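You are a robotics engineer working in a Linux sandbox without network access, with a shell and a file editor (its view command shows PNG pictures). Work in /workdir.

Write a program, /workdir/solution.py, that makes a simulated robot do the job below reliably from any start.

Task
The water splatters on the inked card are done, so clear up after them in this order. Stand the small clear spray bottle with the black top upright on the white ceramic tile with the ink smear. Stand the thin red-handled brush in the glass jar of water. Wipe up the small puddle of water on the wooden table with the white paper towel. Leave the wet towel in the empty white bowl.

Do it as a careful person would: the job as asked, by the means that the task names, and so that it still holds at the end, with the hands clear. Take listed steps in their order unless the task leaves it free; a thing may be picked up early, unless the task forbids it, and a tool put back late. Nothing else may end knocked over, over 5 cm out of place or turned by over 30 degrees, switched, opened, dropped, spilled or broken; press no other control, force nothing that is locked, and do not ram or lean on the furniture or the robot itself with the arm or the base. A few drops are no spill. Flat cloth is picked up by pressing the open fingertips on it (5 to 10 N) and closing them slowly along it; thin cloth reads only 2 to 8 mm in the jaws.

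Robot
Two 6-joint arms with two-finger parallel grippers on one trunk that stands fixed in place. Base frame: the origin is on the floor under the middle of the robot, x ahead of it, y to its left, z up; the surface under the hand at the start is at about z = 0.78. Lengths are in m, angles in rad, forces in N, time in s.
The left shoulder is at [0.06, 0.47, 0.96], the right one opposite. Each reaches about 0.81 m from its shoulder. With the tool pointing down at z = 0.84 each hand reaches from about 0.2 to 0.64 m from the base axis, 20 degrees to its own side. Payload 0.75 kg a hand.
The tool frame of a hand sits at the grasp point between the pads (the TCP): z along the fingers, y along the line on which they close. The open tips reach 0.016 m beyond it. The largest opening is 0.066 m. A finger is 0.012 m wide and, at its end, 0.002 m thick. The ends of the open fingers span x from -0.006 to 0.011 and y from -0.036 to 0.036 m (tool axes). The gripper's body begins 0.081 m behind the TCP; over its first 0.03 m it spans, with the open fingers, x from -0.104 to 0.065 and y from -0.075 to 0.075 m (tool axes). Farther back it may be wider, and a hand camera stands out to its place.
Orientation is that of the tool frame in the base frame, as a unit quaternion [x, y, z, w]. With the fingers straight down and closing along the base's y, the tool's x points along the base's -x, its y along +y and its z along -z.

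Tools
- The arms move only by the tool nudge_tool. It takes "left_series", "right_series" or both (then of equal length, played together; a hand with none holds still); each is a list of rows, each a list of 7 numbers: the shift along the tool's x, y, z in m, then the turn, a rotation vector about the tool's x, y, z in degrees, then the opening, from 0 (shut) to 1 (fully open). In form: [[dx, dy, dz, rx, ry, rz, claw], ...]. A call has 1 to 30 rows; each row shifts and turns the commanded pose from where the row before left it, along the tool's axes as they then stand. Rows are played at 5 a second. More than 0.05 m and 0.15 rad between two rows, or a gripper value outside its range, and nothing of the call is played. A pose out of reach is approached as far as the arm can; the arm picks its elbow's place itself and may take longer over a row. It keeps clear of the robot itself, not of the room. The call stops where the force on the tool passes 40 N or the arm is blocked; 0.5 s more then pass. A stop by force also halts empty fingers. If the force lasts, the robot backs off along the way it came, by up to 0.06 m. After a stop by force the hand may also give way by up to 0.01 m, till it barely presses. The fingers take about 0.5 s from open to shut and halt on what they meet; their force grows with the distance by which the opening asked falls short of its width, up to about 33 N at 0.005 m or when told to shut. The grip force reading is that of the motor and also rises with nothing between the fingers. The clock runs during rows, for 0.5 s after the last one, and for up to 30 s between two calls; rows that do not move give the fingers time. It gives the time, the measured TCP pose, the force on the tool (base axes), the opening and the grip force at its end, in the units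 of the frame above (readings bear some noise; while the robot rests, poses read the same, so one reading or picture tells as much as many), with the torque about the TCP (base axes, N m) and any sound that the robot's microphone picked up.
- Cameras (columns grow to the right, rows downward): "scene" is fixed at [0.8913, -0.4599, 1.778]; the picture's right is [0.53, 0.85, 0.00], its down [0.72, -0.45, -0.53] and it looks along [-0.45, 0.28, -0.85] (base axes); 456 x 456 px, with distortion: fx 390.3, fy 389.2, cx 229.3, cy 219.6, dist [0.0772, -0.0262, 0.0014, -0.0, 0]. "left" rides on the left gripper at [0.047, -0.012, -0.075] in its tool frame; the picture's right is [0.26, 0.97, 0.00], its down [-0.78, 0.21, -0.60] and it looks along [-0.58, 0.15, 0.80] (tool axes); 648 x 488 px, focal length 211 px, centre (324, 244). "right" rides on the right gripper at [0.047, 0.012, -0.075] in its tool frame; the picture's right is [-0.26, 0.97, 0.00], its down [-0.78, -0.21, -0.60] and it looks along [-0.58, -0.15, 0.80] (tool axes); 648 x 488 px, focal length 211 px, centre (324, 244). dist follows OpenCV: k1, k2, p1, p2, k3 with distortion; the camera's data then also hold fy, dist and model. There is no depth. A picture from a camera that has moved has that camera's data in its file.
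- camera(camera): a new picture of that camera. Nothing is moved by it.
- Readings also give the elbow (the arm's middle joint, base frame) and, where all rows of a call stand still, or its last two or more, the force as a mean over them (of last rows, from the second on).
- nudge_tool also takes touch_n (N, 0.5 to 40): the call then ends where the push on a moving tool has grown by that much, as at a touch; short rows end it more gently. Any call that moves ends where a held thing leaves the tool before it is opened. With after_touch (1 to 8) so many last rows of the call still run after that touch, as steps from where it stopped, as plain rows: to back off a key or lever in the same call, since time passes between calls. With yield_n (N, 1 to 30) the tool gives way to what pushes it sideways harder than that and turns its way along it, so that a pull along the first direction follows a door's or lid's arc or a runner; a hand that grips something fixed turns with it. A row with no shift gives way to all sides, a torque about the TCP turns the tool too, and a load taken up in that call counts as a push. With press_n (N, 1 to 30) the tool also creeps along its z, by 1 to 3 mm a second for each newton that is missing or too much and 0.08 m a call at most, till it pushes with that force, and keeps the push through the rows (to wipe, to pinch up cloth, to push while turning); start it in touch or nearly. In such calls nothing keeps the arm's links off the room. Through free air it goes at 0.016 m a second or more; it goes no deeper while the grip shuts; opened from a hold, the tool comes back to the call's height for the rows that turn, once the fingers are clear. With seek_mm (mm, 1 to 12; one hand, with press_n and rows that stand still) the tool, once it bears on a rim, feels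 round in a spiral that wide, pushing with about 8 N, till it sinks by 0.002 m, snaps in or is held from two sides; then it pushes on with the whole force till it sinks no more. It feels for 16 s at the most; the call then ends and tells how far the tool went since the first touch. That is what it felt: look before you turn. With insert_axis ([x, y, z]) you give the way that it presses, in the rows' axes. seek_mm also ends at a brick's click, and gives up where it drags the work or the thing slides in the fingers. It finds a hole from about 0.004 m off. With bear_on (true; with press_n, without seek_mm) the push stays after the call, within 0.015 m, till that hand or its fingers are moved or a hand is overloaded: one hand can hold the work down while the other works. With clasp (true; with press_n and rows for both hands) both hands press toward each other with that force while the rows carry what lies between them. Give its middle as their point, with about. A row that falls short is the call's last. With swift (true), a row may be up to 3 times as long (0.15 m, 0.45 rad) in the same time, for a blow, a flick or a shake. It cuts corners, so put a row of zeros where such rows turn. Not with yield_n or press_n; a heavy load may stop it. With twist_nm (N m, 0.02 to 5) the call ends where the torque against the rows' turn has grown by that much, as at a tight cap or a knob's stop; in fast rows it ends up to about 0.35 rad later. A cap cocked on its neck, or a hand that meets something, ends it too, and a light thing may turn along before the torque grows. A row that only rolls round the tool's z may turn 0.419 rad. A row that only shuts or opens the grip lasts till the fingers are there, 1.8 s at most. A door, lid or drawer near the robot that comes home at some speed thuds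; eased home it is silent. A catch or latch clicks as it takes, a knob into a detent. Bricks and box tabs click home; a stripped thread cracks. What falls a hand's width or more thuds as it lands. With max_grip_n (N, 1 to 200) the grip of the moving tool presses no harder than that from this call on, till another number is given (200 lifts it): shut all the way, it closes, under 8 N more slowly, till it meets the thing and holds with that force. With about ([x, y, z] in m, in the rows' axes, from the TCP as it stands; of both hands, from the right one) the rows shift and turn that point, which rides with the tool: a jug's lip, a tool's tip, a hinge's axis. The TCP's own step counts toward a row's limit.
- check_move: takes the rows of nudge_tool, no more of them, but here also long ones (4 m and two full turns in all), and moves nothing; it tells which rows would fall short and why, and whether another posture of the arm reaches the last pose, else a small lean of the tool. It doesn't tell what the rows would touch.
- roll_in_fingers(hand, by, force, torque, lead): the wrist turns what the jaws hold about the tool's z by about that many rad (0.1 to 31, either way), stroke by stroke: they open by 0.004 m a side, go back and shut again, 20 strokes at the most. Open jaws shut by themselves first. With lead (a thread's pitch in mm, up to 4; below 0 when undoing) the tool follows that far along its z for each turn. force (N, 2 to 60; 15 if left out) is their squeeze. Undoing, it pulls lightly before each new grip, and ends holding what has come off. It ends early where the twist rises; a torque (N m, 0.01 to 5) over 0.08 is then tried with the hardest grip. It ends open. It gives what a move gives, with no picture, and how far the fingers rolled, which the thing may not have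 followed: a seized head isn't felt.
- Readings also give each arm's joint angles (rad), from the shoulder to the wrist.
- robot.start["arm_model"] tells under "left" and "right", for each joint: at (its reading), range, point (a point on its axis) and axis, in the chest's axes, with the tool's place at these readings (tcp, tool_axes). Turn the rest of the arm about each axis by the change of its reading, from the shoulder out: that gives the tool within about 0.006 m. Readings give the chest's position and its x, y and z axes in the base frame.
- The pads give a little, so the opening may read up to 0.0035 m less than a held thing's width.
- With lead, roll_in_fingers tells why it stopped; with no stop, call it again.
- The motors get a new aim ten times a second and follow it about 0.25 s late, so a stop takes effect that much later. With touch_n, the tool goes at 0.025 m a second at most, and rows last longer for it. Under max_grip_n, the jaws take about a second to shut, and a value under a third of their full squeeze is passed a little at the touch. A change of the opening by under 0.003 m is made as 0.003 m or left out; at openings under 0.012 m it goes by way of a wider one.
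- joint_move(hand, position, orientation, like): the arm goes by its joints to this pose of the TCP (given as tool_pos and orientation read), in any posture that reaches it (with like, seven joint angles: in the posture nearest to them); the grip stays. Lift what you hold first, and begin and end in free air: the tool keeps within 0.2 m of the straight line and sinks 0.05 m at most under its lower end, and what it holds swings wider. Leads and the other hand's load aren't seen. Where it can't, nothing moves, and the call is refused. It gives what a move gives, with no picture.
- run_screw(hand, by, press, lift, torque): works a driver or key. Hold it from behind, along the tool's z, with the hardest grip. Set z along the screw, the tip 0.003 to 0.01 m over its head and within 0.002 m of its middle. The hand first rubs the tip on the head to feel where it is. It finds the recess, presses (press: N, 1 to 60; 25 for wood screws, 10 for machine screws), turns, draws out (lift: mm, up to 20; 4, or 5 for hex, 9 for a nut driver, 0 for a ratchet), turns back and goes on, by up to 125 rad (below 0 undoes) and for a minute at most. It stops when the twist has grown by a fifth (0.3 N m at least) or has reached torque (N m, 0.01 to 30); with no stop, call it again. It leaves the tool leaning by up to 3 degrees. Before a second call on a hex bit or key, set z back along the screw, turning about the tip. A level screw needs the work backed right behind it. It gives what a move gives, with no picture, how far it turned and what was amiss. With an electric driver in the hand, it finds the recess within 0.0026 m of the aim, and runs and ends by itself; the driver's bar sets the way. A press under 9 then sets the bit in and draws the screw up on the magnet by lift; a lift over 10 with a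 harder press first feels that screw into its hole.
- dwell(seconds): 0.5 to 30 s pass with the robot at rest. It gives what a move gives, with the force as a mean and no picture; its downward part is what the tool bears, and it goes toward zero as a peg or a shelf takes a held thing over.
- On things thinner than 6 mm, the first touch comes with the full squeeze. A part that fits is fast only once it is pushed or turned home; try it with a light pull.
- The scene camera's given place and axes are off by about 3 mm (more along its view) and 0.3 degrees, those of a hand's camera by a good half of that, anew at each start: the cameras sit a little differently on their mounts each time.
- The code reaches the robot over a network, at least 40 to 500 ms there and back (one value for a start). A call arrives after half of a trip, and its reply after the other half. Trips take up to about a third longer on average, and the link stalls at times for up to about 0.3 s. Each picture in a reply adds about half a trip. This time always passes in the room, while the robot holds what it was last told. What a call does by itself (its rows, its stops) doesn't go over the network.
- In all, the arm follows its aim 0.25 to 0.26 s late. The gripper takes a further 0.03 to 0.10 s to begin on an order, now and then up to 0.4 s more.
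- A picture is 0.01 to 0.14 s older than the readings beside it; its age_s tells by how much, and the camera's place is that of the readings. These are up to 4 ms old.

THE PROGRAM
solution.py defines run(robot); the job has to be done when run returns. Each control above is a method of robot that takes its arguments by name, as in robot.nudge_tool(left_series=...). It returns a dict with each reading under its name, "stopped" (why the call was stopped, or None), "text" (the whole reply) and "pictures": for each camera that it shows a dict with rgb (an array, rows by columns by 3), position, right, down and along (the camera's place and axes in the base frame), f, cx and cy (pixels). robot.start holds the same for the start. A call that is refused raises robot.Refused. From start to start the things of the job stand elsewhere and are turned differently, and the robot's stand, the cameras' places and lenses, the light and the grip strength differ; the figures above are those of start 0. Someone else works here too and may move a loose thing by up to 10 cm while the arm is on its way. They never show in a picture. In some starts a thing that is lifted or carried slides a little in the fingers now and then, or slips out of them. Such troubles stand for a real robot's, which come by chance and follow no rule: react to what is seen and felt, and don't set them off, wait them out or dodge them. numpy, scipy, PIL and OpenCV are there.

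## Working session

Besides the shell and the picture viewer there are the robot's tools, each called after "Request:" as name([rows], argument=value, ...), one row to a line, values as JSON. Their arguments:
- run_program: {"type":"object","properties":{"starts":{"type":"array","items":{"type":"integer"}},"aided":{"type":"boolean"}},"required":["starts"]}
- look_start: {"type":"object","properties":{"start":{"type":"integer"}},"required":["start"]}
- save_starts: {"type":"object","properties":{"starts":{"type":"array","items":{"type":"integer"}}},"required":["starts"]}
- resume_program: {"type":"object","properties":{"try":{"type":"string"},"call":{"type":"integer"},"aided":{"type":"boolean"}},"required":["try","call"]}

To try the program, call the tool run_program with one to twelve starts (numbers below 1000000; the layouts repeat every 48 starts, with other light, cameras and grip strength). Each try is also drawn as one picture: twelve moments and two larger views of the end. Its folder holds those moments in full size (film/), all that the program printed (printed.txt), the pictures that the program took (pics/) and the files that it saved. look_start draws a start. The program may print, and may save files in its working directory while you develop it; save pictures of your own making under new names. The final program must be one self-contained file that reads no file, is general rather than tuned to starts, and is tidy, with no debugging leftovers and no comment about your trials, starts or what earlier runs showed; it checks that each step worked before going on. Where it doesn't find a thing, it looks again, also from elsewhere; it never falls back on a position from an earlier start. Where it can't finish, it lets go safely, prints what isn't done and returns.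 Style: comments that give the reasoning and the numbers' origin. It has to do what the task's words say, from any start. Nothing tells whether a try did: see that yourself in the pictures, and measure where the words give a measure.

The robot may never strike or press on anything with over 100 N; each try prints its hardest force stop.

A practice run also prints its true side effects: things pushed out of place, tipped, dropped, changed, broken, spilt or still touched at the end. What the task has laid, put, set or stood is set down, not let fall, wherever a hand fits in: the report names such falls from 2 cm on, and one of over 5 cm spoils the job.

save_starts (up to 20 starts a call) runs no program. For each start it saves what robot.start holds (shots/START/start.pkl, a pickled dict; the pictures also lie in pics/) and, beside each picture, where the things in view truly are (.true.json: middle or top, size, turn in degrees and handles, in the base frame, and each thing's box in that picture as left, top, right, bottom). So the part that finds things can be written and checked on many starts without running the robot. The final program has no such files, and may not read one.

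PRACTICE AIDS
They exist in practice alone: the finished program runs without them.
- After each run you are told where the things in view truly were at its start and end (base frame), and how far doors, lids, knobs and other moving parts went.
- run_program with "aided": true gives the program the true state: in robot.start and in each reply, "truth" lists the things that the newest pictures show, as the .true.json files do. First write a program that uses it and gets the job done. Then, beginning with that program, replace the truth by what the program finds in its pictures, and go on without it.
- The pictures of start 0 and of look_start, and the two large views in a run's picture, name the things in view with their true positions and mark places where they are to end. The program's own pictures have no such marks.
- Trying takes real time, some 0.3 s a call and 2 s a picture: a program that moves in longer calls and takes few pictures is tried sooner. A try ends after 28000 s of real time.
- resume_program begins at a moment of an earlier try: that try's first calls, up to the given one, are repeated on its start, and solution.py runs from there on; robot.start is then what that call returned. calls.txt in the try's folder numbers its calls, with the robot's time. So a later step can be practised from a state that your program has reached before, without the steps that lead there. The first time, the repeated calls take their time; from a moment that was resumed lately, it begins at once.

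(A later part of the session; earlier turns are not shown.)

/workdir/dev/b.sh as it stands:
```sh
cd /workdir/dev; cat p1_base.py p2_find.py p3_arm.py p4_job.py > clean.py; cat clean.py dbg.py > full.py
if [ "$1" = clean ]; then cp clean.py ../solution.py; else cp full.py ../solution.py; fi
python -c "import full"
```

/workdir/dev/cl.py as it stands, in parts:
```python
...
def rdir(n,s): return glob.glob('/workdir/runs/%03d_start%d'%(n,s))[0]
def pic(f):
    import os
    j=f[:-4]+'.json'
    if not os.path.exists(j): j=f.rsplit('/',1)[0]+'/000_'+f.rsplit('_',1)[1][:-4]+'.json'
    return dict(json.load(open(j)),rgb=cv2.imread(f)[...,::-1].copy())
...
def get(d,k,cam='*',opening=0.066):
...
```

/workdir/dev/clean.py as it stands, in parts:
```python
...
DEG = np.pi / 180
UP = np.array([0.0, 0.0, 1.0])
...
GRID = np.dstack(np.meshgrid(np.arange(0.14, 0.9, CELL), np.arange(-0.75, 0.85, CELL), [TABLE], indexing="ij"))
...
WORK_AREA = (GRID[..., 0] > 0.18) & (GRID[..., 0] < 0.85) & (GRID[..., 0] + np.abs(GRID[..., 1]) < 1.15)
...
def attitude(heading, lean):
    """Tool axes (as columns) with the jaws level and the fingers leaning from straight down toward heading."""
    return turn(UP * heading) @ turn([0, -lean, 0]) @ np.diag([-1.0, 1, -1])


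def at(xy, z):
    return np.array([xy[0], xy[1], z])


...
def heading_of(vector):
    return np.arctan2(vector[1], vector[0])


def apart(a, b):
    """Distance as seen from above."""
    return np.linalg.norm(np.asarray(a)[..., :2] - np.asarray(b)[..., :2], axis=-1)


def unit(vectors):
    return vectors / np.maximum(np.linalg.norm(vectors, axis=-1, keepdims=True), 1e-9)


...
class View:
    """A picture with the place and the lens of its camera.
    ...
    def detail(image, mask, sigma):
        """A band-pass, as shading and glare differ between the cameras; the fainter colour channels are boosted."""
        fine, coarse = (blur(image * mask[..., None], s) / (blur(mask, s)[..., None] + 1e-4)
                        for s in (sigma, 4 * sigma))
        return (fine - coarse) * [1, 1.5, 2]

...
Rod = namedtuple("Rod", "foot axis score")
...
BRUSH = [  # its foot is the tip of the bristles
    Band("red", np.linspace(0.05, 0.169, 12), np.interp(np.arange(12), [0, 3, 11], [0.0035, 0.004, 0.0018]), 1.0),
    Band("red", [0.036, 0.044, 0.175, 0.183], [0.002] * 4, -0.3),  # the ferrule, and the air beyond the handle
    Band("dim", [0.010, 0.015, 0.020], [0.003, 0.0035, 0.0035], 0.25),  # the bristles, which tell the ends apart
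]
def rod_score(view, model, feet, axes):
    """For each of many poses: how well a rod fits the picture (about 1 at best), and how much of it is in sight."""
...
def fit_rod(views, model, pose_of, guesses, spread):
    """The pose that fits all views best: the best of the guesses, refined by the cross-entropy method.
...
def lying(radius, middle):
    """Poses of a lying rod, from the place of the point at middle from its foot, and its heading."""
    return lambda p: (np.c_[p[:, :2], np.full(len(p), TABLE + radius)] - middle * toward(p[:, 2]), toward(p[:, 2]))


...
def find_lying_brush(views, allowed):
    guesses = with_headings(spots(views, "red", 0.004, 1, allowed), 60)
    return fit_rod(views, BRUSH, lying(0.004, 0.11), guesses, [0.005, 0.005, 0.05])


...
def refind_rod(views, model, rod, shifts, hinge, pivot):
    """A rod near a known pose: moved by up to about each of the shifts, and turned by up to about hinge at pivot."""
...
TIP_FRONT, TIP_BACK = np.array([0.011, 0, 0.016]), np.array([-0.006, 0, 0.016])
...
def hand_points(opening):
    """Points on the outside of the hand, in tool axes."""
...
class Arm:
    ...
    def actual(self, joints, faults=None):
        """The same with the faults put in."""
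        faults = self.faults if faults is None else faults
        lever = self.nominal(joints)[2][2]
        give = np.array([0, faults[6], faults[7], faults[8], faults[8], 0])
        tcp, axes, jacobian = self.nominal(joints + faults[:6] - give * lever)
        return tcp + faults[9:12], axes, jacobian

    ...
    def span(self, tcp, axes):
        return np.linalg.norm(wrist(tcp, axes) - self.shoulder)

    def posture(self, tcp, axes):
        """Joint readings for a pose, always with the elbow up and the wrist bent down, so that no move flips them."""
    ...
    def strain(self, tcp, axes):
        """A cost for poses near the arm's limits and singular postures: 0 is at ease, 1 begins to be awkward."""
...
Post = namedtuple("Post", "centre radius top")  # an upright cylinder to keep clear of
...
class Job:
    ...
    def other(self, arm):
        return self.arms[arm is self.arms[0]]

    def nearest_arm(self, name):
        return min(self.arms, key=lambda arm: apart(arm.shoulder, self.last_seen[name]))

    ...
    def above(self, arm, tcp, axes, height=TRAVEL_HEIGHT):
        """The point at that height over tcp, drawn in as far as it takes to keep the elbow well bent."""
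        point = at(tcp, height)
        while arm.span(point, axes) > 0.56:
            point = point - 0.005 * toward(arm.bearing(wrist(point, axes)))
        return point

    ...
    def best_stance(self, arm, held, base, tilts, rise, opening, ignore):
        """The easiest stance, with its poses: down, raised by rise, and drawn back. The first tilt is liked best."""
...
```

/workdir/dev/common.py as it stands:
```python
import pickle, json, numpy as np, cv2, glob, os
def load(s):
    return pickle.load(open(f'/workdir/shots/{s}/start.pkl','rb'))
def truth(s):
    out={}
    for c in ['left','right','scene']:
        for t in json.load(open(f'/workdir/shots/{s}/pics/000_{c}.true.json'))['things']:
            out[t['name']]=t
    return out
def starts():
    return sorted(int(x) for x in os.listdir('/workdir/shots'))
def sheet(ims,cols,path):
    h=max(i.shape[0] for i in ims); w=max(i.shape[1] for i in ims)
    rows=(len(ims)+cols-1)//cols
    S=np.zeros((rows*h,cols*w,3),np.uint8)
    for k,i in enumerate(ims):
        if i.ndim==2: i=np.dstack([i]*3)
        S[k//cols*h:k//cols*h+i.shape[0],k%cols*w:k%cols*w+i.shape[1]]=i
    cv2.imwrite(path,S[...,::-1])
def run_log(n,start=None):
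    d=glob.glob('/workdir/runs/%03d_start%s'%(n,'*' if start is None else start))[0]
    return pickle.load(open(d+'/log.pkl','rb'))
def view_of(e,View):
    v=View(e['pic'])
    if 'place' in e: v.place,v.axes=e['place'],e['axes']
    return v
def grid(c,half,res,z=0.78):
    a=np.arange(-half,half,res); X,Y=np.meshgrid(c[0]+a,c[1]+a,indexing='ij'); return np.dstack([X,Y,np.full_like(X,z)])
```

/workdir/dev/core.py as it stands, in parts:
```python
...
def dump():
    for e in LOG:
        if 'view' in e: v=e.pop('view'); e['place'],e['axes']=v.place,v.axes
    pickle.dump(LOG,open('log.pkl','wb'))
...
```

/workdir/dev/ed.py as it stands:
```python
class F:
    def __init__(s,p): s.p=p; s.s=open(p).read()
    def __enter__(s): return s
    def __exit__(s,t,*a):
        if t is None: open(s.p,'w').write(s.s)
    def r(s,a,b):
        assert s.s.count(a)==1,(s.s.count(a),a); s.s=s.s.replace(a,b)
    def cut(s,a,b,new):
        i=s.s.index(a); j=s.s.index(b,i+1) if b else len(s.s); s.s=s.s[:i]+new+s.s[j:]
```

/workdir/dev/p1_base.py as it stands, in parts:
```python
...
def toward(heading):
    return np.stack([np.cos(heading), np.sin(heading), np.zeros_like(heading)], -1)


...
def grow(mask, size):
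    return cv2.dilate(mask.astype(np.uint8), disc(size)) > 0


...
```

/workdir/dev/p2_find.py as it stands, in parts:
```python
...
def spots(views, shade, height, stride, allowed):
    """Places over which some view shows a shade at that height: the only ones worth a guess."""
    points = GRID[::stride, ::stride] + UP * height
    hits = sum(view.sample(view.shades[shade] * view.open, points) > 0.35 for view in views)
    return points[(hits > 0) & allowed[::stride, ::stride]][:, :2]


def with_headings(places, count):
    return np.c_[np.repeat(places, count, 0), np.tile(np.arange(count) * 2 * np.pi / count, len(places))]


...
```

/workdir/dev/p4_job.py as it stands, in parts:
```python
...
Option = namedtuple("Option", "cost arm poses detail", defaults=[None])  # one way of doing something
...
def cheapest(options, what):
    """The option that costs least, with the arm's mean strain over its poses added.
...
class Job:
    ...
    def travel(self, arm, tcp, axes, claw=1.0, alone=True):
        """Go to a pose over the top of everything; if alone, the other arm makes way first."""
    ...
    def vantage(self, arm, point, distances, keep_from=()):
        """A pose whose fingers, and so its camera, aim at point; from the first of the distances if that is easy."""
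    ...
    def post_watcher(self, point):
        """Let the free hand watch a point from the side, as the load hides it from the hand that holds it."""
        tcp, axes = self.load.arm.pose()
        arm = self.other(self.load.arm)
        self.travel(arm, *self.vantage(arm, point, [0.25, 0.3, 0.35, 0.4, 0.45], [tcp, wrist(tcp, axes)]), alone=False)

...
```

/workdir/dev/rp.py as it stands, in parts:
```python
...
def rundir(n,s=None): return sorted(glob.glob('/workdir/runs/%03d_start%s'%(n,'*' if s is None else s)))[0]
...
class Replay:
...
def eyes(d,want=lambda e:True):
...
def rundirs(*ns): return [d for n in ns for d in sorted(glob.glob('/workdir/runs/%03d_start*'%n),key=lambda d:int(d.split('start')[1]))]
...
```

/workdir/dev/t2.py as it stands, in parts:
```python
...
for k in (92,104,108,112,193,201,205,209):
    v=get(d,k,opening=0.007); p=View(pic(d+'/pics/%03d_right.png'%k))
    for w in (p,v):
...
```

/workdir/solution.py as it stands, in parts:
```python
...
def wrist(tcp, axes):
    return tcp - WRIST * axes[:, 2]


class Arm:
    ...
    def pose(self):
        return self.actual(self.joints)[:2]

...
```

View /workdir/dev/a.png

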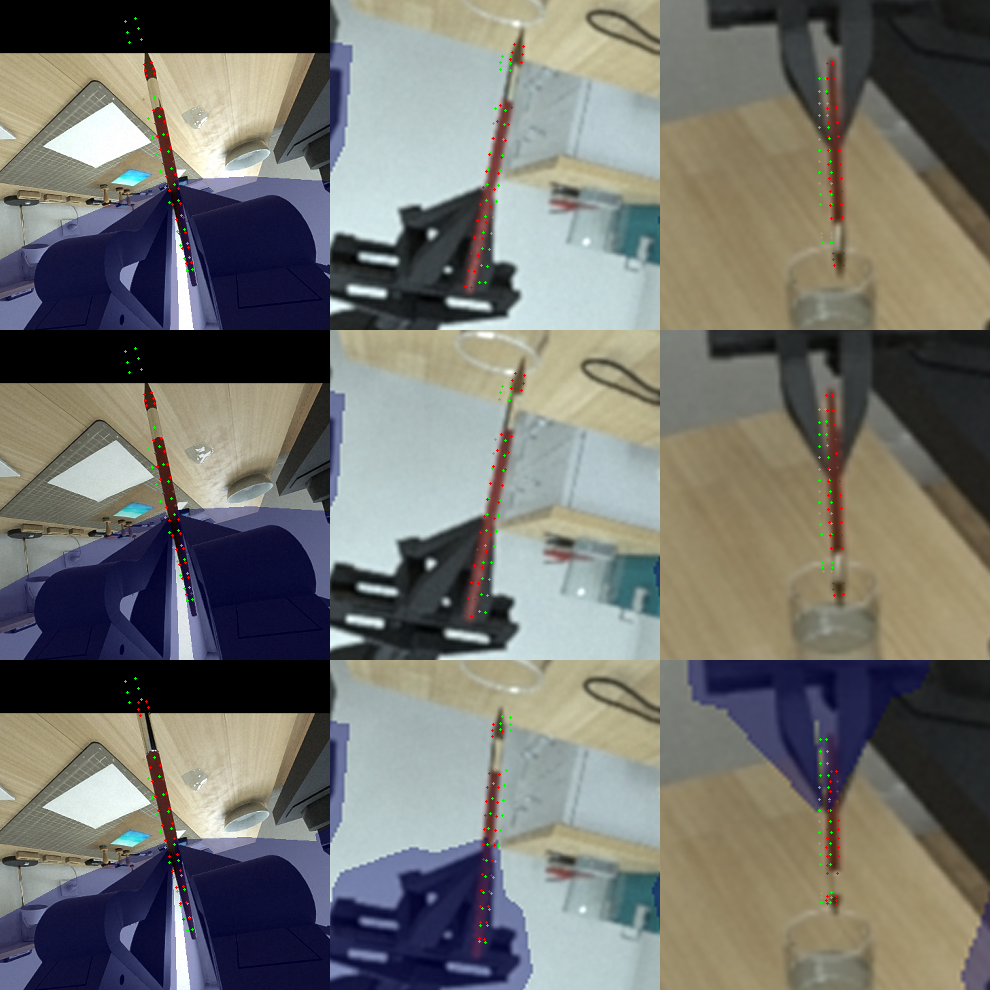

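```bash
cd /workdir/dev; cat > t4.py <<'E'
from rp import *
import clean as S
def meas(view,held,tcp,axes):
    shifts = np.array([held.axis * 0.022, [0, 0.004, 0], np.cross(held.axis, [0, 0.005, 0])])
    rod=Rod(tcp+axes@held.foot,axes@held.axis,1)
    f=S.refind_rod([view],BRUSH,rod,shifts@axes.T,axes[:,1]*24*DEG,tcp)
    return f.score,np.arcsin(np.cross(held.axis, f.axis @ axes)[1])/DEG,((f.foot - tcp) @ f.axis - held.foot @ held.axis)*1e3
out=[]
for d in rundirs(27,26,25,24):
    for k,e in enumerate(eyes(d,lambda e:e['kind']=='eyes' and e['load'][0]=='brush')):
        held=Rod(*e['load'][1]); tcp,axes=e['load'][2]
        if k==0: held0=held
        if k>2: break
        held=held0; b=Rod(tcp+axes@held.foot,axes@held.axis,1); row=[]
        for v in e['views'][1:]:
            side=abs(unit(tcp-v.place)@axes[:,1]); sight=rod_score(v, BRUSH, b.foot[None], b.axis[None])[1][0]
            u=copy.copy(v); u.open=np.ones_like(v.open)
            row.append([side,sight,*meas(v,held,tcp,axes),*meas(u,held,tcp,axes)])
        out.append((d,k,row))
        if k==0: print(d[-3:],' || '.join('%.2f %.2f: %.2f %3.0f %3.0f | %.2f %3.0f %3.0f'%tuple(r) for r in row))
pickle.dump(out,open('t4.pkl','wb'))
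E
time python t4.py
```

```text
154 0.97 0.83: 1.16  -3  -2 | 1.08  -3  -2 || 0.72 0.75: 0.98  -2 -10 | 1.01  -3   0
210 1.00 0.83: 0.88  -2  -3 | 0.82  -1  -2 || 0.42 0.48: 0.30  -1   7 | 0.53  -1 -10
244 1.00 0.89: 1.09  -1   1 | 1.03  -1   1 || 0.62 0.82: 0.89  -2   5 | 0.92  -2   4
256 0.87 0.82: 0.93  -1  -1 | 0.88  -1  -1 || 0.90 0.75: 0.99  -1  -6 | 0.94  -1  -6
262 0.98 0.81: 1.05   0   0 | 1.03   1   3 || 0.42 0.45: 1.03   2   9 | 1.07   1   6
268 0.92 0.83: 0.91  -0  -2 | 0.88   0  -4 || 0.86 0.75: 0.81  -0  -5 | 0.81  -0  -6
274 0.26 0.33: 0.78   9 -24 | 1.13   3 -10 || 0.25 0.43: 0.65   6 -19 | 0.83  -1 -14
280 0.97 0.84: 0.96  -0   0 | 0.95   0  -0 || 0.45 0.64: 0.87  -0   6 | 1.09  -1 -11
286 0.05 0.42: 0.94  25 -18 | 1.17 -12   3 || 0.13 0.00: 0.00  13  -6 | 0.27 -10 -27
292 1.00 0.87: 1.05  -0   1 | 1.01  -0   2 || 0.61 0.69: 0.93  -1 -13 | 1.01  -1   1
298 0.97 0.83: 1.05   0   1 | 0.97   0  -3 || 0.73 0.75: 1.09  -1   2 | 1.05  -2   0
304 0.88 0.83: 0.83  -2  -1 | 0.76  -2   0 || 0.83 0.74: 1.03  -1  -5 | 0.99  -2 -10
213 1.00 0.97: 1.07  -6  -5 | 1.10  -6  -4 || 0.74 0.89: 1.05  -7  -6 | 1.05  -7  -6
215 0.58 0.42: 0.89   1  -3 | 0.73  -3  -3 || 0.02 0.87: 0.87  20   9 | 0.82  11   9
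221 0.91 0.83: 0.81   0   1 | 0.76  -0   1 || 0.82 0.75: 1.04  -1  -9 | 1.00  -1  -8
223 0.77 0.81: 0.69  -2   0 | 0.60  -2   0 || 0.76 0.79: 0.66  -2  -7 | 0.62  -2  -6
224 0.72 0.81: 0.60  -8  -6 | 0.51  -9  -6 || 0.91 0.78: 0.61  -9 -19 | 0.57  -9 -19
225 0.91 0.83: 0.93   1  -2 | 0.89   1  -5 || 0.15 0.50: 1.13   1 -14 | 1.14  -2  12
232 0.97 0.84: 0.99   0  -1 | 0.95   0  -1 || 0.76 0.75: 1.05   0  -7 | 1.01   0  -6
233 0.97 0.83: 1.13  -0  -4 | 1.07  -1  -3 || 0.08 0.72: 0.99   7  -5 | 0.93   2   6
236 1.00 0.85: 1.04  -3  -3 | 1.01  -3  -4 || 0.02 0.77: 0.88  22 -21 | 0.93  29   3
244 1.00 0.90: 1.14  -3   3 | 1.07  -3   3 || 0.63 0.83: 0.84  -4   6 | 0.92  -4   5
246 0.94 0.76: 1.03  -0  -5 | 0.95  -0  -1 || 0.47 0.50: 0.76   0   6 | 1.17  -1   3
250 0.97 0.83: 1.07  -1  -2 | 1.02  -1  -5 || 0.42 0.48: 0.80  -2 -13 | 1.02  -3   1
163 1.00 0.83: 1.06  -1  -0 | 1.02  -1   1 || 0.65 0.65: 0.76   0   9 | 0.73  -0   5
165 0.99 0.92: 1.23  -3  -0 | 1.21  -3  -0 || 0.28 0.50: 0.88   0 -21 | 1.11  -4   0
166 0.98 0.82: 1.14   1  -6 | 1.08   1  -6 || 0.75 0.77: 0.82   0  -9 | 0.70   1  -7
168 0.39 0.49: 0.74   1   5 | 1.18   1   6 || 0.19 0.45: 0.64   5  -6 | 0.82  -0  13
169 0.84 0.83: 0.74   1  -4 | 0.71  -1  -3 || 0.78 0.76: 0.97  -0  -2 | 0.94  -0  -2
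170 0.24 0.34: 0.69  12 -18 | 1.05   2  -4 || 0.13 0.66: 0.87   6  -5 | 0.93   9   5
172 0.91 0.83: 0.89  -0  -1 | 0.85  -0  -1 || 0.37 0.54: 0.44   0 -28 | 0.60  -1 -28
173 0.17 0.42: 0.91  11 -14 | 1.22   3   7 || 0.41 0.58: 1.00   1  -2 | 1.11  -1  -8
174 0.88 0.80: 1.04  -4  -2 | 0.95  -5  -1 || 0.80 0.75: 0.80  -5  -2 | 0.81  -5  -1
175 0.88 0.82: 0.82   0   3 | 0.74   0   3 || 0.63 0.77: 1.15   0   3 | 1.14   0   3
196 0.89 0.92: 0.67   2  -6 | 0.60   2  -4 || 0.79 0.85: 0.57   1 -17 | 0.50   1 -16
202 0.97 0.83: 1.08   0  -2 | 1.04  -0   2 || 0.36 0.42: 0.76   1 -17 | 1.06  -2   8
147 1.00 0.92: 1.08   0  -7 | 1.08   0  -7 || 0.43 0.67: 0.89  -1  10 | 0.95  -2  -2
148 0.89 0.84: 1.16  -0  -4 | 1.08  -0  -4 || 0.34 0.74: 0.62  -1 -17 | 0.66  -2 -17
150 0.99 0.92: 0.92   1   5 | 0.97   1   5 || 0.66 0.79: 0.99  -0  -3 | 0.94  -0  -3
151 0.33 0.42: 0.77   2 -10 | 1.22  -0   3 || 0.56 0.75: 0.92   0   4 | 0.93   0   5
153 0.86 0.83: 0.51  -2  -1 | 0.49  -2  -1 || 0.23 0.43: 0.70   5 -13 | 0.99  -1  -5
156 0.38 0.46: 0.86   6 -12 | 1.12   1   6 || 0.39 0.50: 0.88   1   6 | 0.97  -2  -1
157 0.98 0.83: 1.01   1  -6 | 0.96   1  -6 || 0.52 0.53: 0.81  -1 -11 | 1.12  -1  -0
159 1.00 0.83: 0.62  -2  -2 | 0.62  -2  -2 || 0.67 0.82: 0.92   0  -7 | 0.80   0  -6
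160 0.32 0.42: 0.92   4 -19 | 1.18   4  -5 || 0.19 0.47: 0.86   9 -14 | 1.01  -1 -13
162 1.00 0.83: 1.03  -5  -1 | 1.05  -5   2 || 0.48 0.47: 0.86  -6  -5 | 1.08  -7  -2
178 0.23 0.25: 0.75  10 -27 | 1.19   2  -5 || 0.63 0.67: 1.00  -0  -9 | 0.93  -0  -6
real	1m10.198s
user	1m10.561s
sys	0m0.628s
```

```bash
cd /workdir/dev; cat > t5.py <<'E'
from cl import *
import rp
job=Job(rp.Replay(rp.rundir(35,480012))); arm=job.arms[1]; print(arm.shoulder)
for el in (0.5,0.7,0.85,0.95,1.1,1.3): print(el,'%.3f'%arm.span(*arm.actual(np.array([0.5,0.9,el,0,1,0]))[:2]),end='; ')
print()
d=rdir(34,480012)
for k in (135,160,182):
    w=View(pic(d+'/pics/%03d_right.png'%k)); A=w.axes@arm.mount[1].T; tcp=w.place-A@arm.mount[0]-0.008*UP
    print(k,tcp,A[:,2],'span %.3f'%arm.span(tcp,A),arm.posture(tcp,A),'lift goes',job.above(arm,tcp,A,tcp[2]+0.06)-tcp,'span 0.1 up %.3f'%arm.span(tcp+0.1*UP,A),arm.posture(tcp+0.1*UP,A))
d=rdir(34,480006)
def flipped(views,r):
    mid=r.foot+0.11*r.axis
    return fit_rod(views,BRUSH,lying(0.004,0.11),np.array([[mid[0],mid[1],heading_of(-r.axis)]]),[0.003,0.003,0.02])
for ks in [(71,72),(119,120),(134,135),(138,),(141,),(143,),(123,),(104,)]:
    vs=[get(d,k,opening=0.066 if len(ks)>1 else 0.025) for k in ks]
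    r=find_lying_brush(vs,WORK_AREA&(apart(GRID,[0.31,-0.16])<0.2)); f=flipped(vs,r); print(ks,r,f)
E
python t5.py
```

```text
[ 0.06 -0.47  0.96]
0.5 0.599; 0.7 0.587; 0.85 0.574; 0.95 0.563; 1.1 0.545; 1.3 0.516; 
135 [ 0.417 -0.024  0.8  ] [ 0.014  0.056 -0.998] span 0.562 [0.887 0.927 0.961 0.026 1.201 2.552] lift goes [-0.006 -0.008  0.06 ] span 0.1 up 0.578 [0.887 0.829 0.808 0.025 1.452 2.558]
160 [ 0.416 -0.025  0.801] [ 0.021  0.062 -0.998] span 0.559 [0.888 0.912 0.987 0.025 1.18  2.588] lift goes [-0.006 -0.008  0.06 ] span 0.1 up 0.575 [0.888 0.812 0.837 0.023 1.43  2.594]
182 [ 0.41  -0.025  0.8  ] [ 0.135 -0.096 -0.986] span 0.567 [ 0.962  0.95   0.921 -0.173  1.275  2.678] lift goes [-0.009 -0.012  0.06 ] span 0.1 up 0.582 [ 0.962  0.856  0.763 -0.166  1.524  2.635]
(71, 72) Rod(foot=array([ 0.229, -0.1  ,  0.784]), axis=array([ 0.972, -0.234,  0.   ]), score=np.float64(1.1100395214016316)) Rod(foot=array([ 0.442, -0.152,  0.784]), axis=array([-0.97 ,  0.242,  0.   ]), score=np.float64(0.8353093365003588))
(119, 120) Rod(foot=array([ 0.228, -0.125,  0.784]), axis=array([ 0.972, -0.233,  0.   ]), score=np.float64(1.1307453880086542)) Rod(foot=array([ 0.441, -0.176,  0.784]), axis=array([-0.972,  0.236,  0.   ]), score=np.float64(0.8537240801379085))
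(134, 135) Rod(foot=array([ 0.43 , -0.25 ,  0.784]), axis=array([-0.964,  0.265,  0.   ]), score=np.float64(0.8952113017672673)) Rod(foot=array([ 0.219, -0.193,  0.784]), axis=array([ 0.966, -0.26 ,  0.   ]), score=np.float64(1.1807194549357518))
(138,) Rod(foot=array([ 0.219, -0.193,  0.784]), axis=array([ 0.966, -0.259,  0.   ]), score=np.float64(1.0782991349697113)) Rod(foot=array([ 0.43 , -0.249,  0.784]), axis=array([-0.968,  0.25 ,  0.   ]), score=np.float64(0.7853483435697853))
(141,) Rod(foot=array([ 0.218, -0.192,  0.784]), axis=array([ 0.965, -0.262,  0.   ]), score=np.float64(1.0612062960863113)) Rod(foot=array([ 0.431, -0.248,  0.784]), axis=array([-0.97 ,  0.242,  0.   ]), score=np.float64(0.7202808856964111))
(143,) Rod(foot=array([ 0.219, -0.193,  0.784]), axis=array([ 0.965, -0.263,  0.   ]), score=np.float64(1.0341257154941559)) Rod(foot=array([ 0.433, -0.248,  0.784]), axis=array([-0.971,  0.238,  0.   ]), score=np.float64(0.7122606039047241))
(123,) Rod(foot=array([ 0.229, -0.123,  0.784]), axis=array([ 0.972, -0.236,  0.   ]), score=np.float64(1.1650725231680554)) Rod(foot=array([ 0.443, -0.175,  0.784]), axis=array([-0.974,  0.226,  0.   ]), score=np.float64(0.7712573596094444))
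(104,) Rod(foot=array([ 0.228, -0.099,  0.784]), axis=array([ 0.973, -0.233,  0.   ]), score=np.float64(1.1253835737705231)) Rod(foot=array([ 0.443, -0.148,  0.784]), axis=array([-0.978,  0.211,  0.   ]), score=np.float64(0.7026519551873207))
```

```bash
cd /workdir/dev; cat > e1.py <<'E'
from ed import F
with F('p2_find.py') as f:
    f.r('''    guesses = with_headings(spots(views, "red", 0.004, 1, allowed), 60)
    return fit_rod(views, BRUSH, lying(0.004, 0.11), guesses, [0.005, 0.005, 0.05])
''','''    """Turned end for end about its handle's middle it fits three quarters as well, so both ways round are refined."""
    pose_of, spread = lying(0.004, 0.11), [0.005, 0.005, 0.05]
    brush = fit_rod(views, BRUSH, pose_of, with_headings(spots(views, "red", 0.004, 1, allowed), 60), spread)
    x, y, _ = brush.foot + 0.11 * brush.axis
    turned = fit_rod(views, BRUSH, pose_of, np.array([[x, y, heading_of(-brush.axis)]]), spread)
    return max(brush, turned, key=lambda rod: rod.score)
''')
with F('p1_base.py') as f:
    f.r('''    def moved(self, change):
''','''    def revealing(self, shade):
        """This view with its mask lifted round wherever a shade shows: no body can be blocking the sight there."""
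        view = copy.copy(self)
        view.open = np.maximum(self.open, grow(self.shades[shade] > 0.5, 15))
        return view

    def moved(self, change):
''')
with F('p4_job.py') as f:
    f.r('''    def vantage(self, arm, point, distances, keep_from=()):
        """A pose whose fingers, and so its camera, aim at point; from the first of the distances if that is easy."""
''','''    def vantage(self, arm, point, distances, keep_from=(), along=None):
        """A pose whose fingers, and so its camera, aim at point.

        If that is easy, it looks from the first of the distances, and within 45 degrees of the line along.
        """
''')
    f.r('''            options.append(Option(cost, arm, [(tcp, axes)]))
        return cheapest(options, "look there")''','''            if along is not None:
                cost += (max(np.cos(45 * DEG) - abs(toward(heading) @ along), 0) / 0.2) ** 2
            options.append(Option(cost, arm, [(tcp, axes)]))
        return cheapest(options, "look there")''')
    f.r('''    def post_watcher(self, point):''','''    def post_watcher(self, point, along=None):''')
    f.r('''        self.travel(arm, *self.vantage(arm, point, [0.25, 0.3, 0.35, 0.4, 0.45], [tcp, wrist(tcp, axes)]), alone=False)
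''','''        pose = self.vantage(arm, point, [0.25, 0.3, 0.35, 0.4, 0.45], [tcp, wrist(tcp, axes)], along)
        self.travel(arm, *pose, alone=False)
''')
    f.r('''        self.post_watcher(self.last_seen["jar"])
''','''        self.post_watcher(self.last_seen["jar"], along=arm.pose()[1][:, 1])  # a swivel shows along the pads' line
''')
    f.r('''            view = max(views, key=self.side_sight)
''','''            view = max((view.revealing("red") for view in views), key=self.side_sight)
''')
E
python e1.py; cp ../solution.py keep.py; sh b.sh clean; cp keep.py ../solution.py
sed -i 's/u=copy.copy(v); u.open=np.ones_like(v.open)/u=v.revealing("red"); sight=rod_score(u, BRUSH, b.foot[None], b.axis[None])[1][0]/; s/t4.pkl/t4b.pkl/' t4.py; python t4.py | awk '$2<0.8 || $8<0.65'
```

```text
274 0.26 1.00: 0.78   9 -24 | 1.13   3 -10 || 0.25 1.00: 0.65   6 -19 | 0.83  -1 -14
286 0.05 1.00: 0.94  25 -18 | 1.17 -13   3 || 0.13 0.33: 0.00  13  -6 | 0.24 -31 -18
215 0.58 0.58: 0.89   1  -3 | 0.93   1  -2 || 0.02 1.00: 0.87  20   9 | 0.82  11   9
223 0.77 0.89: 0.69  -2   0 | 0.66  -2   0 || 0.76 1.00: 0.66  -2  -7 | 0.62  -2  -6
224 0.72 0.87: 0.60  -8  -6 | 0.61  -8  -5 || 0.91 1.00: 0.61  -9 -19 | 0.57  -9 -19
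168 0.39 1.00: 0.74   1   5 | 1.18   1   6 || 0.19 1.00: 0.64   5  -6 | 0.82  -0  13
170 0.24 1.00: 0.69  12 -18 | 1.05   2  -4 || 0.13 1.00: 0.87   6  -5 | 0.93   9   5
173 0.17 1.00: 0.91  11 -14 | 1.22   3   7 || 0.41 1.00: 1.00   1  -2 | 1.11  -1  -8
196 0.89 0.94: 0.67   2  -6 | 0.60   2  -4 || 0.79 1.00: 0.57   1 -17 | 0.50   1 -16
151 0.33 1.00: 0.77   2 -10 | 1.22  -1   3 || 0.56 1.00: 0.92   0   4 | 0.93   0   5
153 0.86 0.96: 0.51  -2  -1 | 0.49  -2  -1 || 0.23 1.00: 0.70   5 -13 | 0.99  -1  -5
156 0.38 1.00: 0.86   6 -12 | 1.12   1   6 || 0.39 1.00: 0.88   1   6 | 0.97  -2  -1
159 1.00 1.00: 0.62  -2  -2 | 0.62  -2  -2 || 0.67 1.00: 0.92   0  -7 | 0.80   0  -6
160 0.32 1.00: 0.92   4 -19 | 1.18   4  -5 || 0.19 1.00: 0.86   9 -14 | 1.01  -1 -13
178 0.23 1.00: 0.75  10 -27 | 1.19   2  -5 || 0.63 1.00: 1.00  -0  -9 | 0.93  -0  -6
```

```bash
cd /workdir/dev; cat > t6.py <<'E'
# side factor of the watcher for recorded holds, and for every lean
from rp import *
import clean as S
res=[]
for d in rundirs(27,26,25,24):
    E=pickle.load(open(d+'/eyes.pkl','rb')); E=[e for e in E if e['kind']=='eyes' and e['load'][0]=='brush']
    if not E: continue
    e=E[0]; job=S.Job(Replay(d)); job.last_seen=e['seen']; job.posts={k:S.Post(*p) for k,p in e['posts'].items()}
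    jar=e['seen']['jar']; arm=job.nearest_arm('jar'); w=job.other(arm); line=[]
    for lean in (25,10,-5):
        A=attitude(0,-lean*DEG); held=Rod(A.T@(-(0.118*toward(0.)-0.004*UP-A@TIP_BACK)),A.T@toward(0.),1)
        o=job.best_stance(arm,held,at(jar,0.79),np.array([15,8,22,0])*DEG,0.115,0.025,'jar'); tcp,axes=o.poses[1]; r=[]
        for along in (None,axes[:,1]):
            p,a=job.vantage(w,jar,[0.25,0.3,0.35,0.4,0.45],[tcp,wrist(tcp,axes)],along); cam=p+a@w.mount[0]
            H1=tcp+hand_points(0.007)@axes.T; H2=p+hand_points(0.066)@a.T
            r+=[abs(unit(tcp-cam)@axes[:,1]),apart(p,jar),w.strain(p,a),np.linalg.norm(H1[:,None]-H2,axis=-1).min()]
        res.append(r)
        if r[0]<0.6: line.append('L%d h%.0f  %.2f d%.2f s%.1f g%.2f -> %.2f d%.2f s%.1f g%.2f'%(lean,o.detail[0]/DEG,*r)+' %s'%p[:2].round(2))
    if line: print(d[-3:],jar[:2].round(2),len(line),line[0])
res=np.array(res); print(np.percentile(res,[0,5,10,25,50,100],axis=0))
E
time python t6.py
```

```text
154 [ 0.39 -0.11] 1 L10 h108  0.22 d0.30 s0.0 g0.27 -> 0.67 d0.30 s0.0 g0.27 [0.14 0.07]
210 [ 0.46 -0.1 ] 1 L10 h103  0.03 d0.30 s0.0 g0.27 -> 0.79 d0.30 s0.0 g0.26 [0.2  0.06]
262 [ 0.41 -0.19] 3 L25 h75  0.38 d0.30 s0.0 g0.26 -> 0.97 d0.30 s0.0 g0.23 [ 0.17 -0.01]
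274 [ 0.43 -0.35] 2 L10 h78  0.24 d0.30 s0.0 g0.27 -> 0.92 d0.30 s0.0 g0.24 [ 0.2  -0.15]
298 [ 0.39 -0.11] 1 L-5 h120  0.44 d0.30 s0.0 g0.27 -> 0.80 d0.30 s0.0 g0.26 [0.49 0.17]
215 [ 0.43 -0.4 ] 1 L-5 h-62  0.45 d0.40 s0.0 g0.22 -> 0.45 d0.40 s0.0 g0.22 [ 0.44 -0.  ]
223 [ 0.43 -0.39] 1 L-5 h84  0.55 d0.30 s0.1 g0.27 -> 0.86 d0.35 s0.0 g0.31 [ 0.17 -0.16]
225 [ 0.46 -0.32] 2 L10 h81  0.24 d0.30 s0.0 g0.27 -> 0.93 d0.30 s0.0 g0.24 [ 0.23 -0.13]
232 [ 0.44 -0.19] 2 L10 h96  0.01 d0.30 s0.0 g0.27 -> 0.82 d0.30 s0.0 g0.26 [ 0.2  -0.02]
233 [ 0.49 -0.27] 2 L10 h85  0.23 d0.30 s0.0 g0.27 -> 0.92 d0.30 s0.0 g0.24 [ 0.24 -0.1 ]
236 [ 0.41 -0.32] 2 L10 h83  0.16 d0.30 s0.0 g0.27 -> 0.89 d0.30 s0.0 g0.25 [ 0.19 -0.13]
246 [ 0.43 -0.03] 1 L-5 h110  0.13 d0.30 s0.0 g0.27 -> 0.73 d0.30 s0.0 g0.27 [0.17 0.11]
163 [ 0.47 -0.1 ] 2 L10 h90  0.24 d0.30 s0.0 g0.27 -> 0.92 d0.30 s0.0 g0.24 [0.21 0.05]
165 [ 0.37 -0.05] 2 L10 h114  0.31 d0.30 s0.0 g0.27 -> 0.89 d0.30 s0.0 g0.25 [0.07 0.  ]
166 [ 0.41 -0.19] 1 L25 h75  0.38 d0.30 s0.0 g0.26 -> 0.97 d0.30 s0.0 g0.23 [ 0.17 -0.01]
168 [ 0.42 -0.32] 1 L10 h83  0.16 d0.30 s0.0 g0.27 -> 0.89 d0.30 s0.0 g0.25 [ 0.19 -0.12]
169 [ 0.47 -0.27] 2 L10 h86  0.19 d0.30 s0.0 g0.27 -> 0.91 d0.30 s0.0 g0.25 [ 0.23 -0.09]
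170 [ 0.43 -0.35] 2 L10 h79  0.23 d0.30 s0.0 g0.27 -> 0.92 d0.30 s0.0 g0.24 [ 0.2  -0.15]
173 [ 0.43 -0.13] 2 L10 h102  0.07 d0.30 s0.0 g0.27 -> 0.77 d0.30 s0.0 g0.26 [0.18 0.03]
175 [ 0.43 -0.39] 1 L-5 h85  0.55 d0.30 s0.2 g0.27 -> 0.86 d0.35 s0.0 g0.31 [ 0.17 -0.15]
202 [ 0.39 -0.11] 1 L-5 h119  0.42 d0.30 s0.0 g0.27 -> 0.79 d0.30 s0.0 g0.26 [0.5  0.17]
147 [ 0.43 -0.39] 1 L-5 h85  0.55 d0.30 s0.2 g0.27 -> 0.86 d0.35 s0.0 g0.31 [ 0.17 -0.15]
159 [ 0.45 -0.29] 1 L-5 h-47  0.60 d0.35 s0.0 g0.19 -> 0.60 d0.35 s0.0 g0.19 [0.44 0.06]
160 [ 0.46 -0.22] 2 L10 h92  0.09 d0.30 s0.0 g0.27 -> 0.86 d0.30 s0.0 g0.25 [ 0.21 -0.05]
162 [ 0.47 -0.11] 1 L10 h102  0.00 d0.30 s0.0 g0.27 -> 0.81 d0.30 s0.0 g0.26 [0.2  0.04]
178 [ 0.43 -0.34] 2 L10 h80  0.21 d0.30 s0.0 g0.27 -> 0.91 d0.30 s0.0 g0.24 [ 0.2  -0.14]
[[0.002 0.25  0.    0.157 0.454 0.25  0.    0.157]
 [0.035 0.25  0.    0.16  0.643 0.25  0.    0.16 ]
 [0.142 0.25  0.    0.164 0.672 0.25  0.    0.164]
 [0.521 0.25  0.    0.179 0.761 0.25  0.    0.179]
 [0.789 0.3   0.    0.205 0.856 0.3   0.    0.205]
 [0.999 0.4   0.525 0.272 1.    0.4   0.525 0.308]]
real	0m16.573s
user	0m16.432s
sys	0m0.128s
```

```bash
cd /workdir/dev; ls; wc -l p*.py; diff old8/p1_base.py p1_base.py; diff old8/p2_find.py p2_find.py; diff old8/p3_arm.py p3_arm.py; diff old8/p4_job.py p4_job.py
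```

```text
a.png
b.png
b.sh
c1.py
c2.py
cache.py
cal.pkl
cl.py
clean.py
common.py
core.py
dbg.py
e1.py
e2.py
e3.py
e4.py
e5.py
e6.py
e7.py
e8.py
ed.py
endp.py
ends.py
ends2.py
eyes
f1.py
full.py
geo.py
h1.py
h2.py
inj.py
inj1.py
inj2.py
inj3.py
keep.py
lg.sh
lib0.py
m1.py
m2.py
m3.py
m4.py
map.png
mk.py
old
old3
old4
old5
old6
old7
old8
p1_base.py
p2_find.py
p3_arm.py
p4_job.py
r1.py
reg.py
rp.py
s1.py
s2.py
s3.py
s4.py
s5.py
s6.py
s7.py
s8.py
s9.py
sheet.py
show.py
sm.sh
t1.py
t2.py
t3.py
t4.pkl
t4.py
t4b.pkl
t5.py
t6.py
t7.py
t8.py
tf.py
tr.sh
v1.py
v2.py
w1.py
w2.py
w3.py
w4.py
w5.py
w6.py
w7.out
w7.py
water12.pkl
  262 p1_base.py
  292 p2_find.py
  255 p3_arm.py
  774 p4_job.py
 1583 total
196a197,202
>     def revealing(self, shade):
>         """This view with its mask lifted round wherever a shade shows: no body can be blocking the sight there."""
>         view = copy.copy(self)
>         view.open = np.maximum(self.open, grow(self.shades[shade] > 0.5, 15))
>         return view
> 
118,119c118,123
<     guesses = with_headings(spots(views, "red", 0.004, 1, allowed), 60)
<     return fit_rod(views, BRUSH, lying(0.004, 0.11), guesses, [0.005, 0.005, 0.05])
---
>     """Turned end for end about its handle's middle it fits three quarters as well, so both ways round are refined."""
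>     pose_of, spread = lying(0.004, 0.11), [0.005, 0.005, 0.05]
>     brush = fit_rod(views, BRUSH, pose_of, with_headings(spots(views, "red", 0.004, 1, allowed), 60), spread)
>     x, y, _ = brush.foot + 0.11 * brush.axis
>     turned = fit_rod(views, BRUSH, pose_of, np.array([[x, y, heading_of(-brush.axis)]]), spread)
>     return max(brush, turned, key=lambda rod: rod.score)
136,137c136,140
<     def vantage(self, arm, point, distances, keep_from=()):
<         """A pose whose fingers, and so its camera, aim at point; from the first of the distances if that is easy."""
---
>     def vantage(self, arm, point, distances, keep_from=(), along=None):
>         """A pose whose fingers, and so its camera, aim at point.
> 
>         If that is easy, it looks from the first of the distances, and within 45 degrees of the line along.
>         """
145a149,150
>             if along is not None:
>                 cost += (max(np.cos(45 * DEG) - abs(toward(heading) @ along), 0) / 0.2) ** 2
157c162
<     def post_watcher(self, point):
---
>     def post_watcher(self, point, along=None):
161c166,167
<         self.travel(arm, *self.vantage(arm, point, [0.25, 0.3, 0.35, 0.4, 0.45], [tcp, wrist(tcp, axes)]), alone=False)
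---
>         pose = self.vantage(arm, point, [0.25, 0.3, 0.35, 0.4, 0.45], [tcp, wrist(tcp, axes)], along)
>         self.travel(arm, *pose, alone=False)
600c606
<         self.post_watcher(self.last_seen["jar"])
---
>         self.post_watcher(self.last_seen["jar"], along=arm.pose()[1][:, 1])  # a swivel shows along the pads' line
604c610
<             view = max(views, key=self.side_sight)
---
>             view = max((view.revealing("red") for view in views), key=self.side_sight)
```

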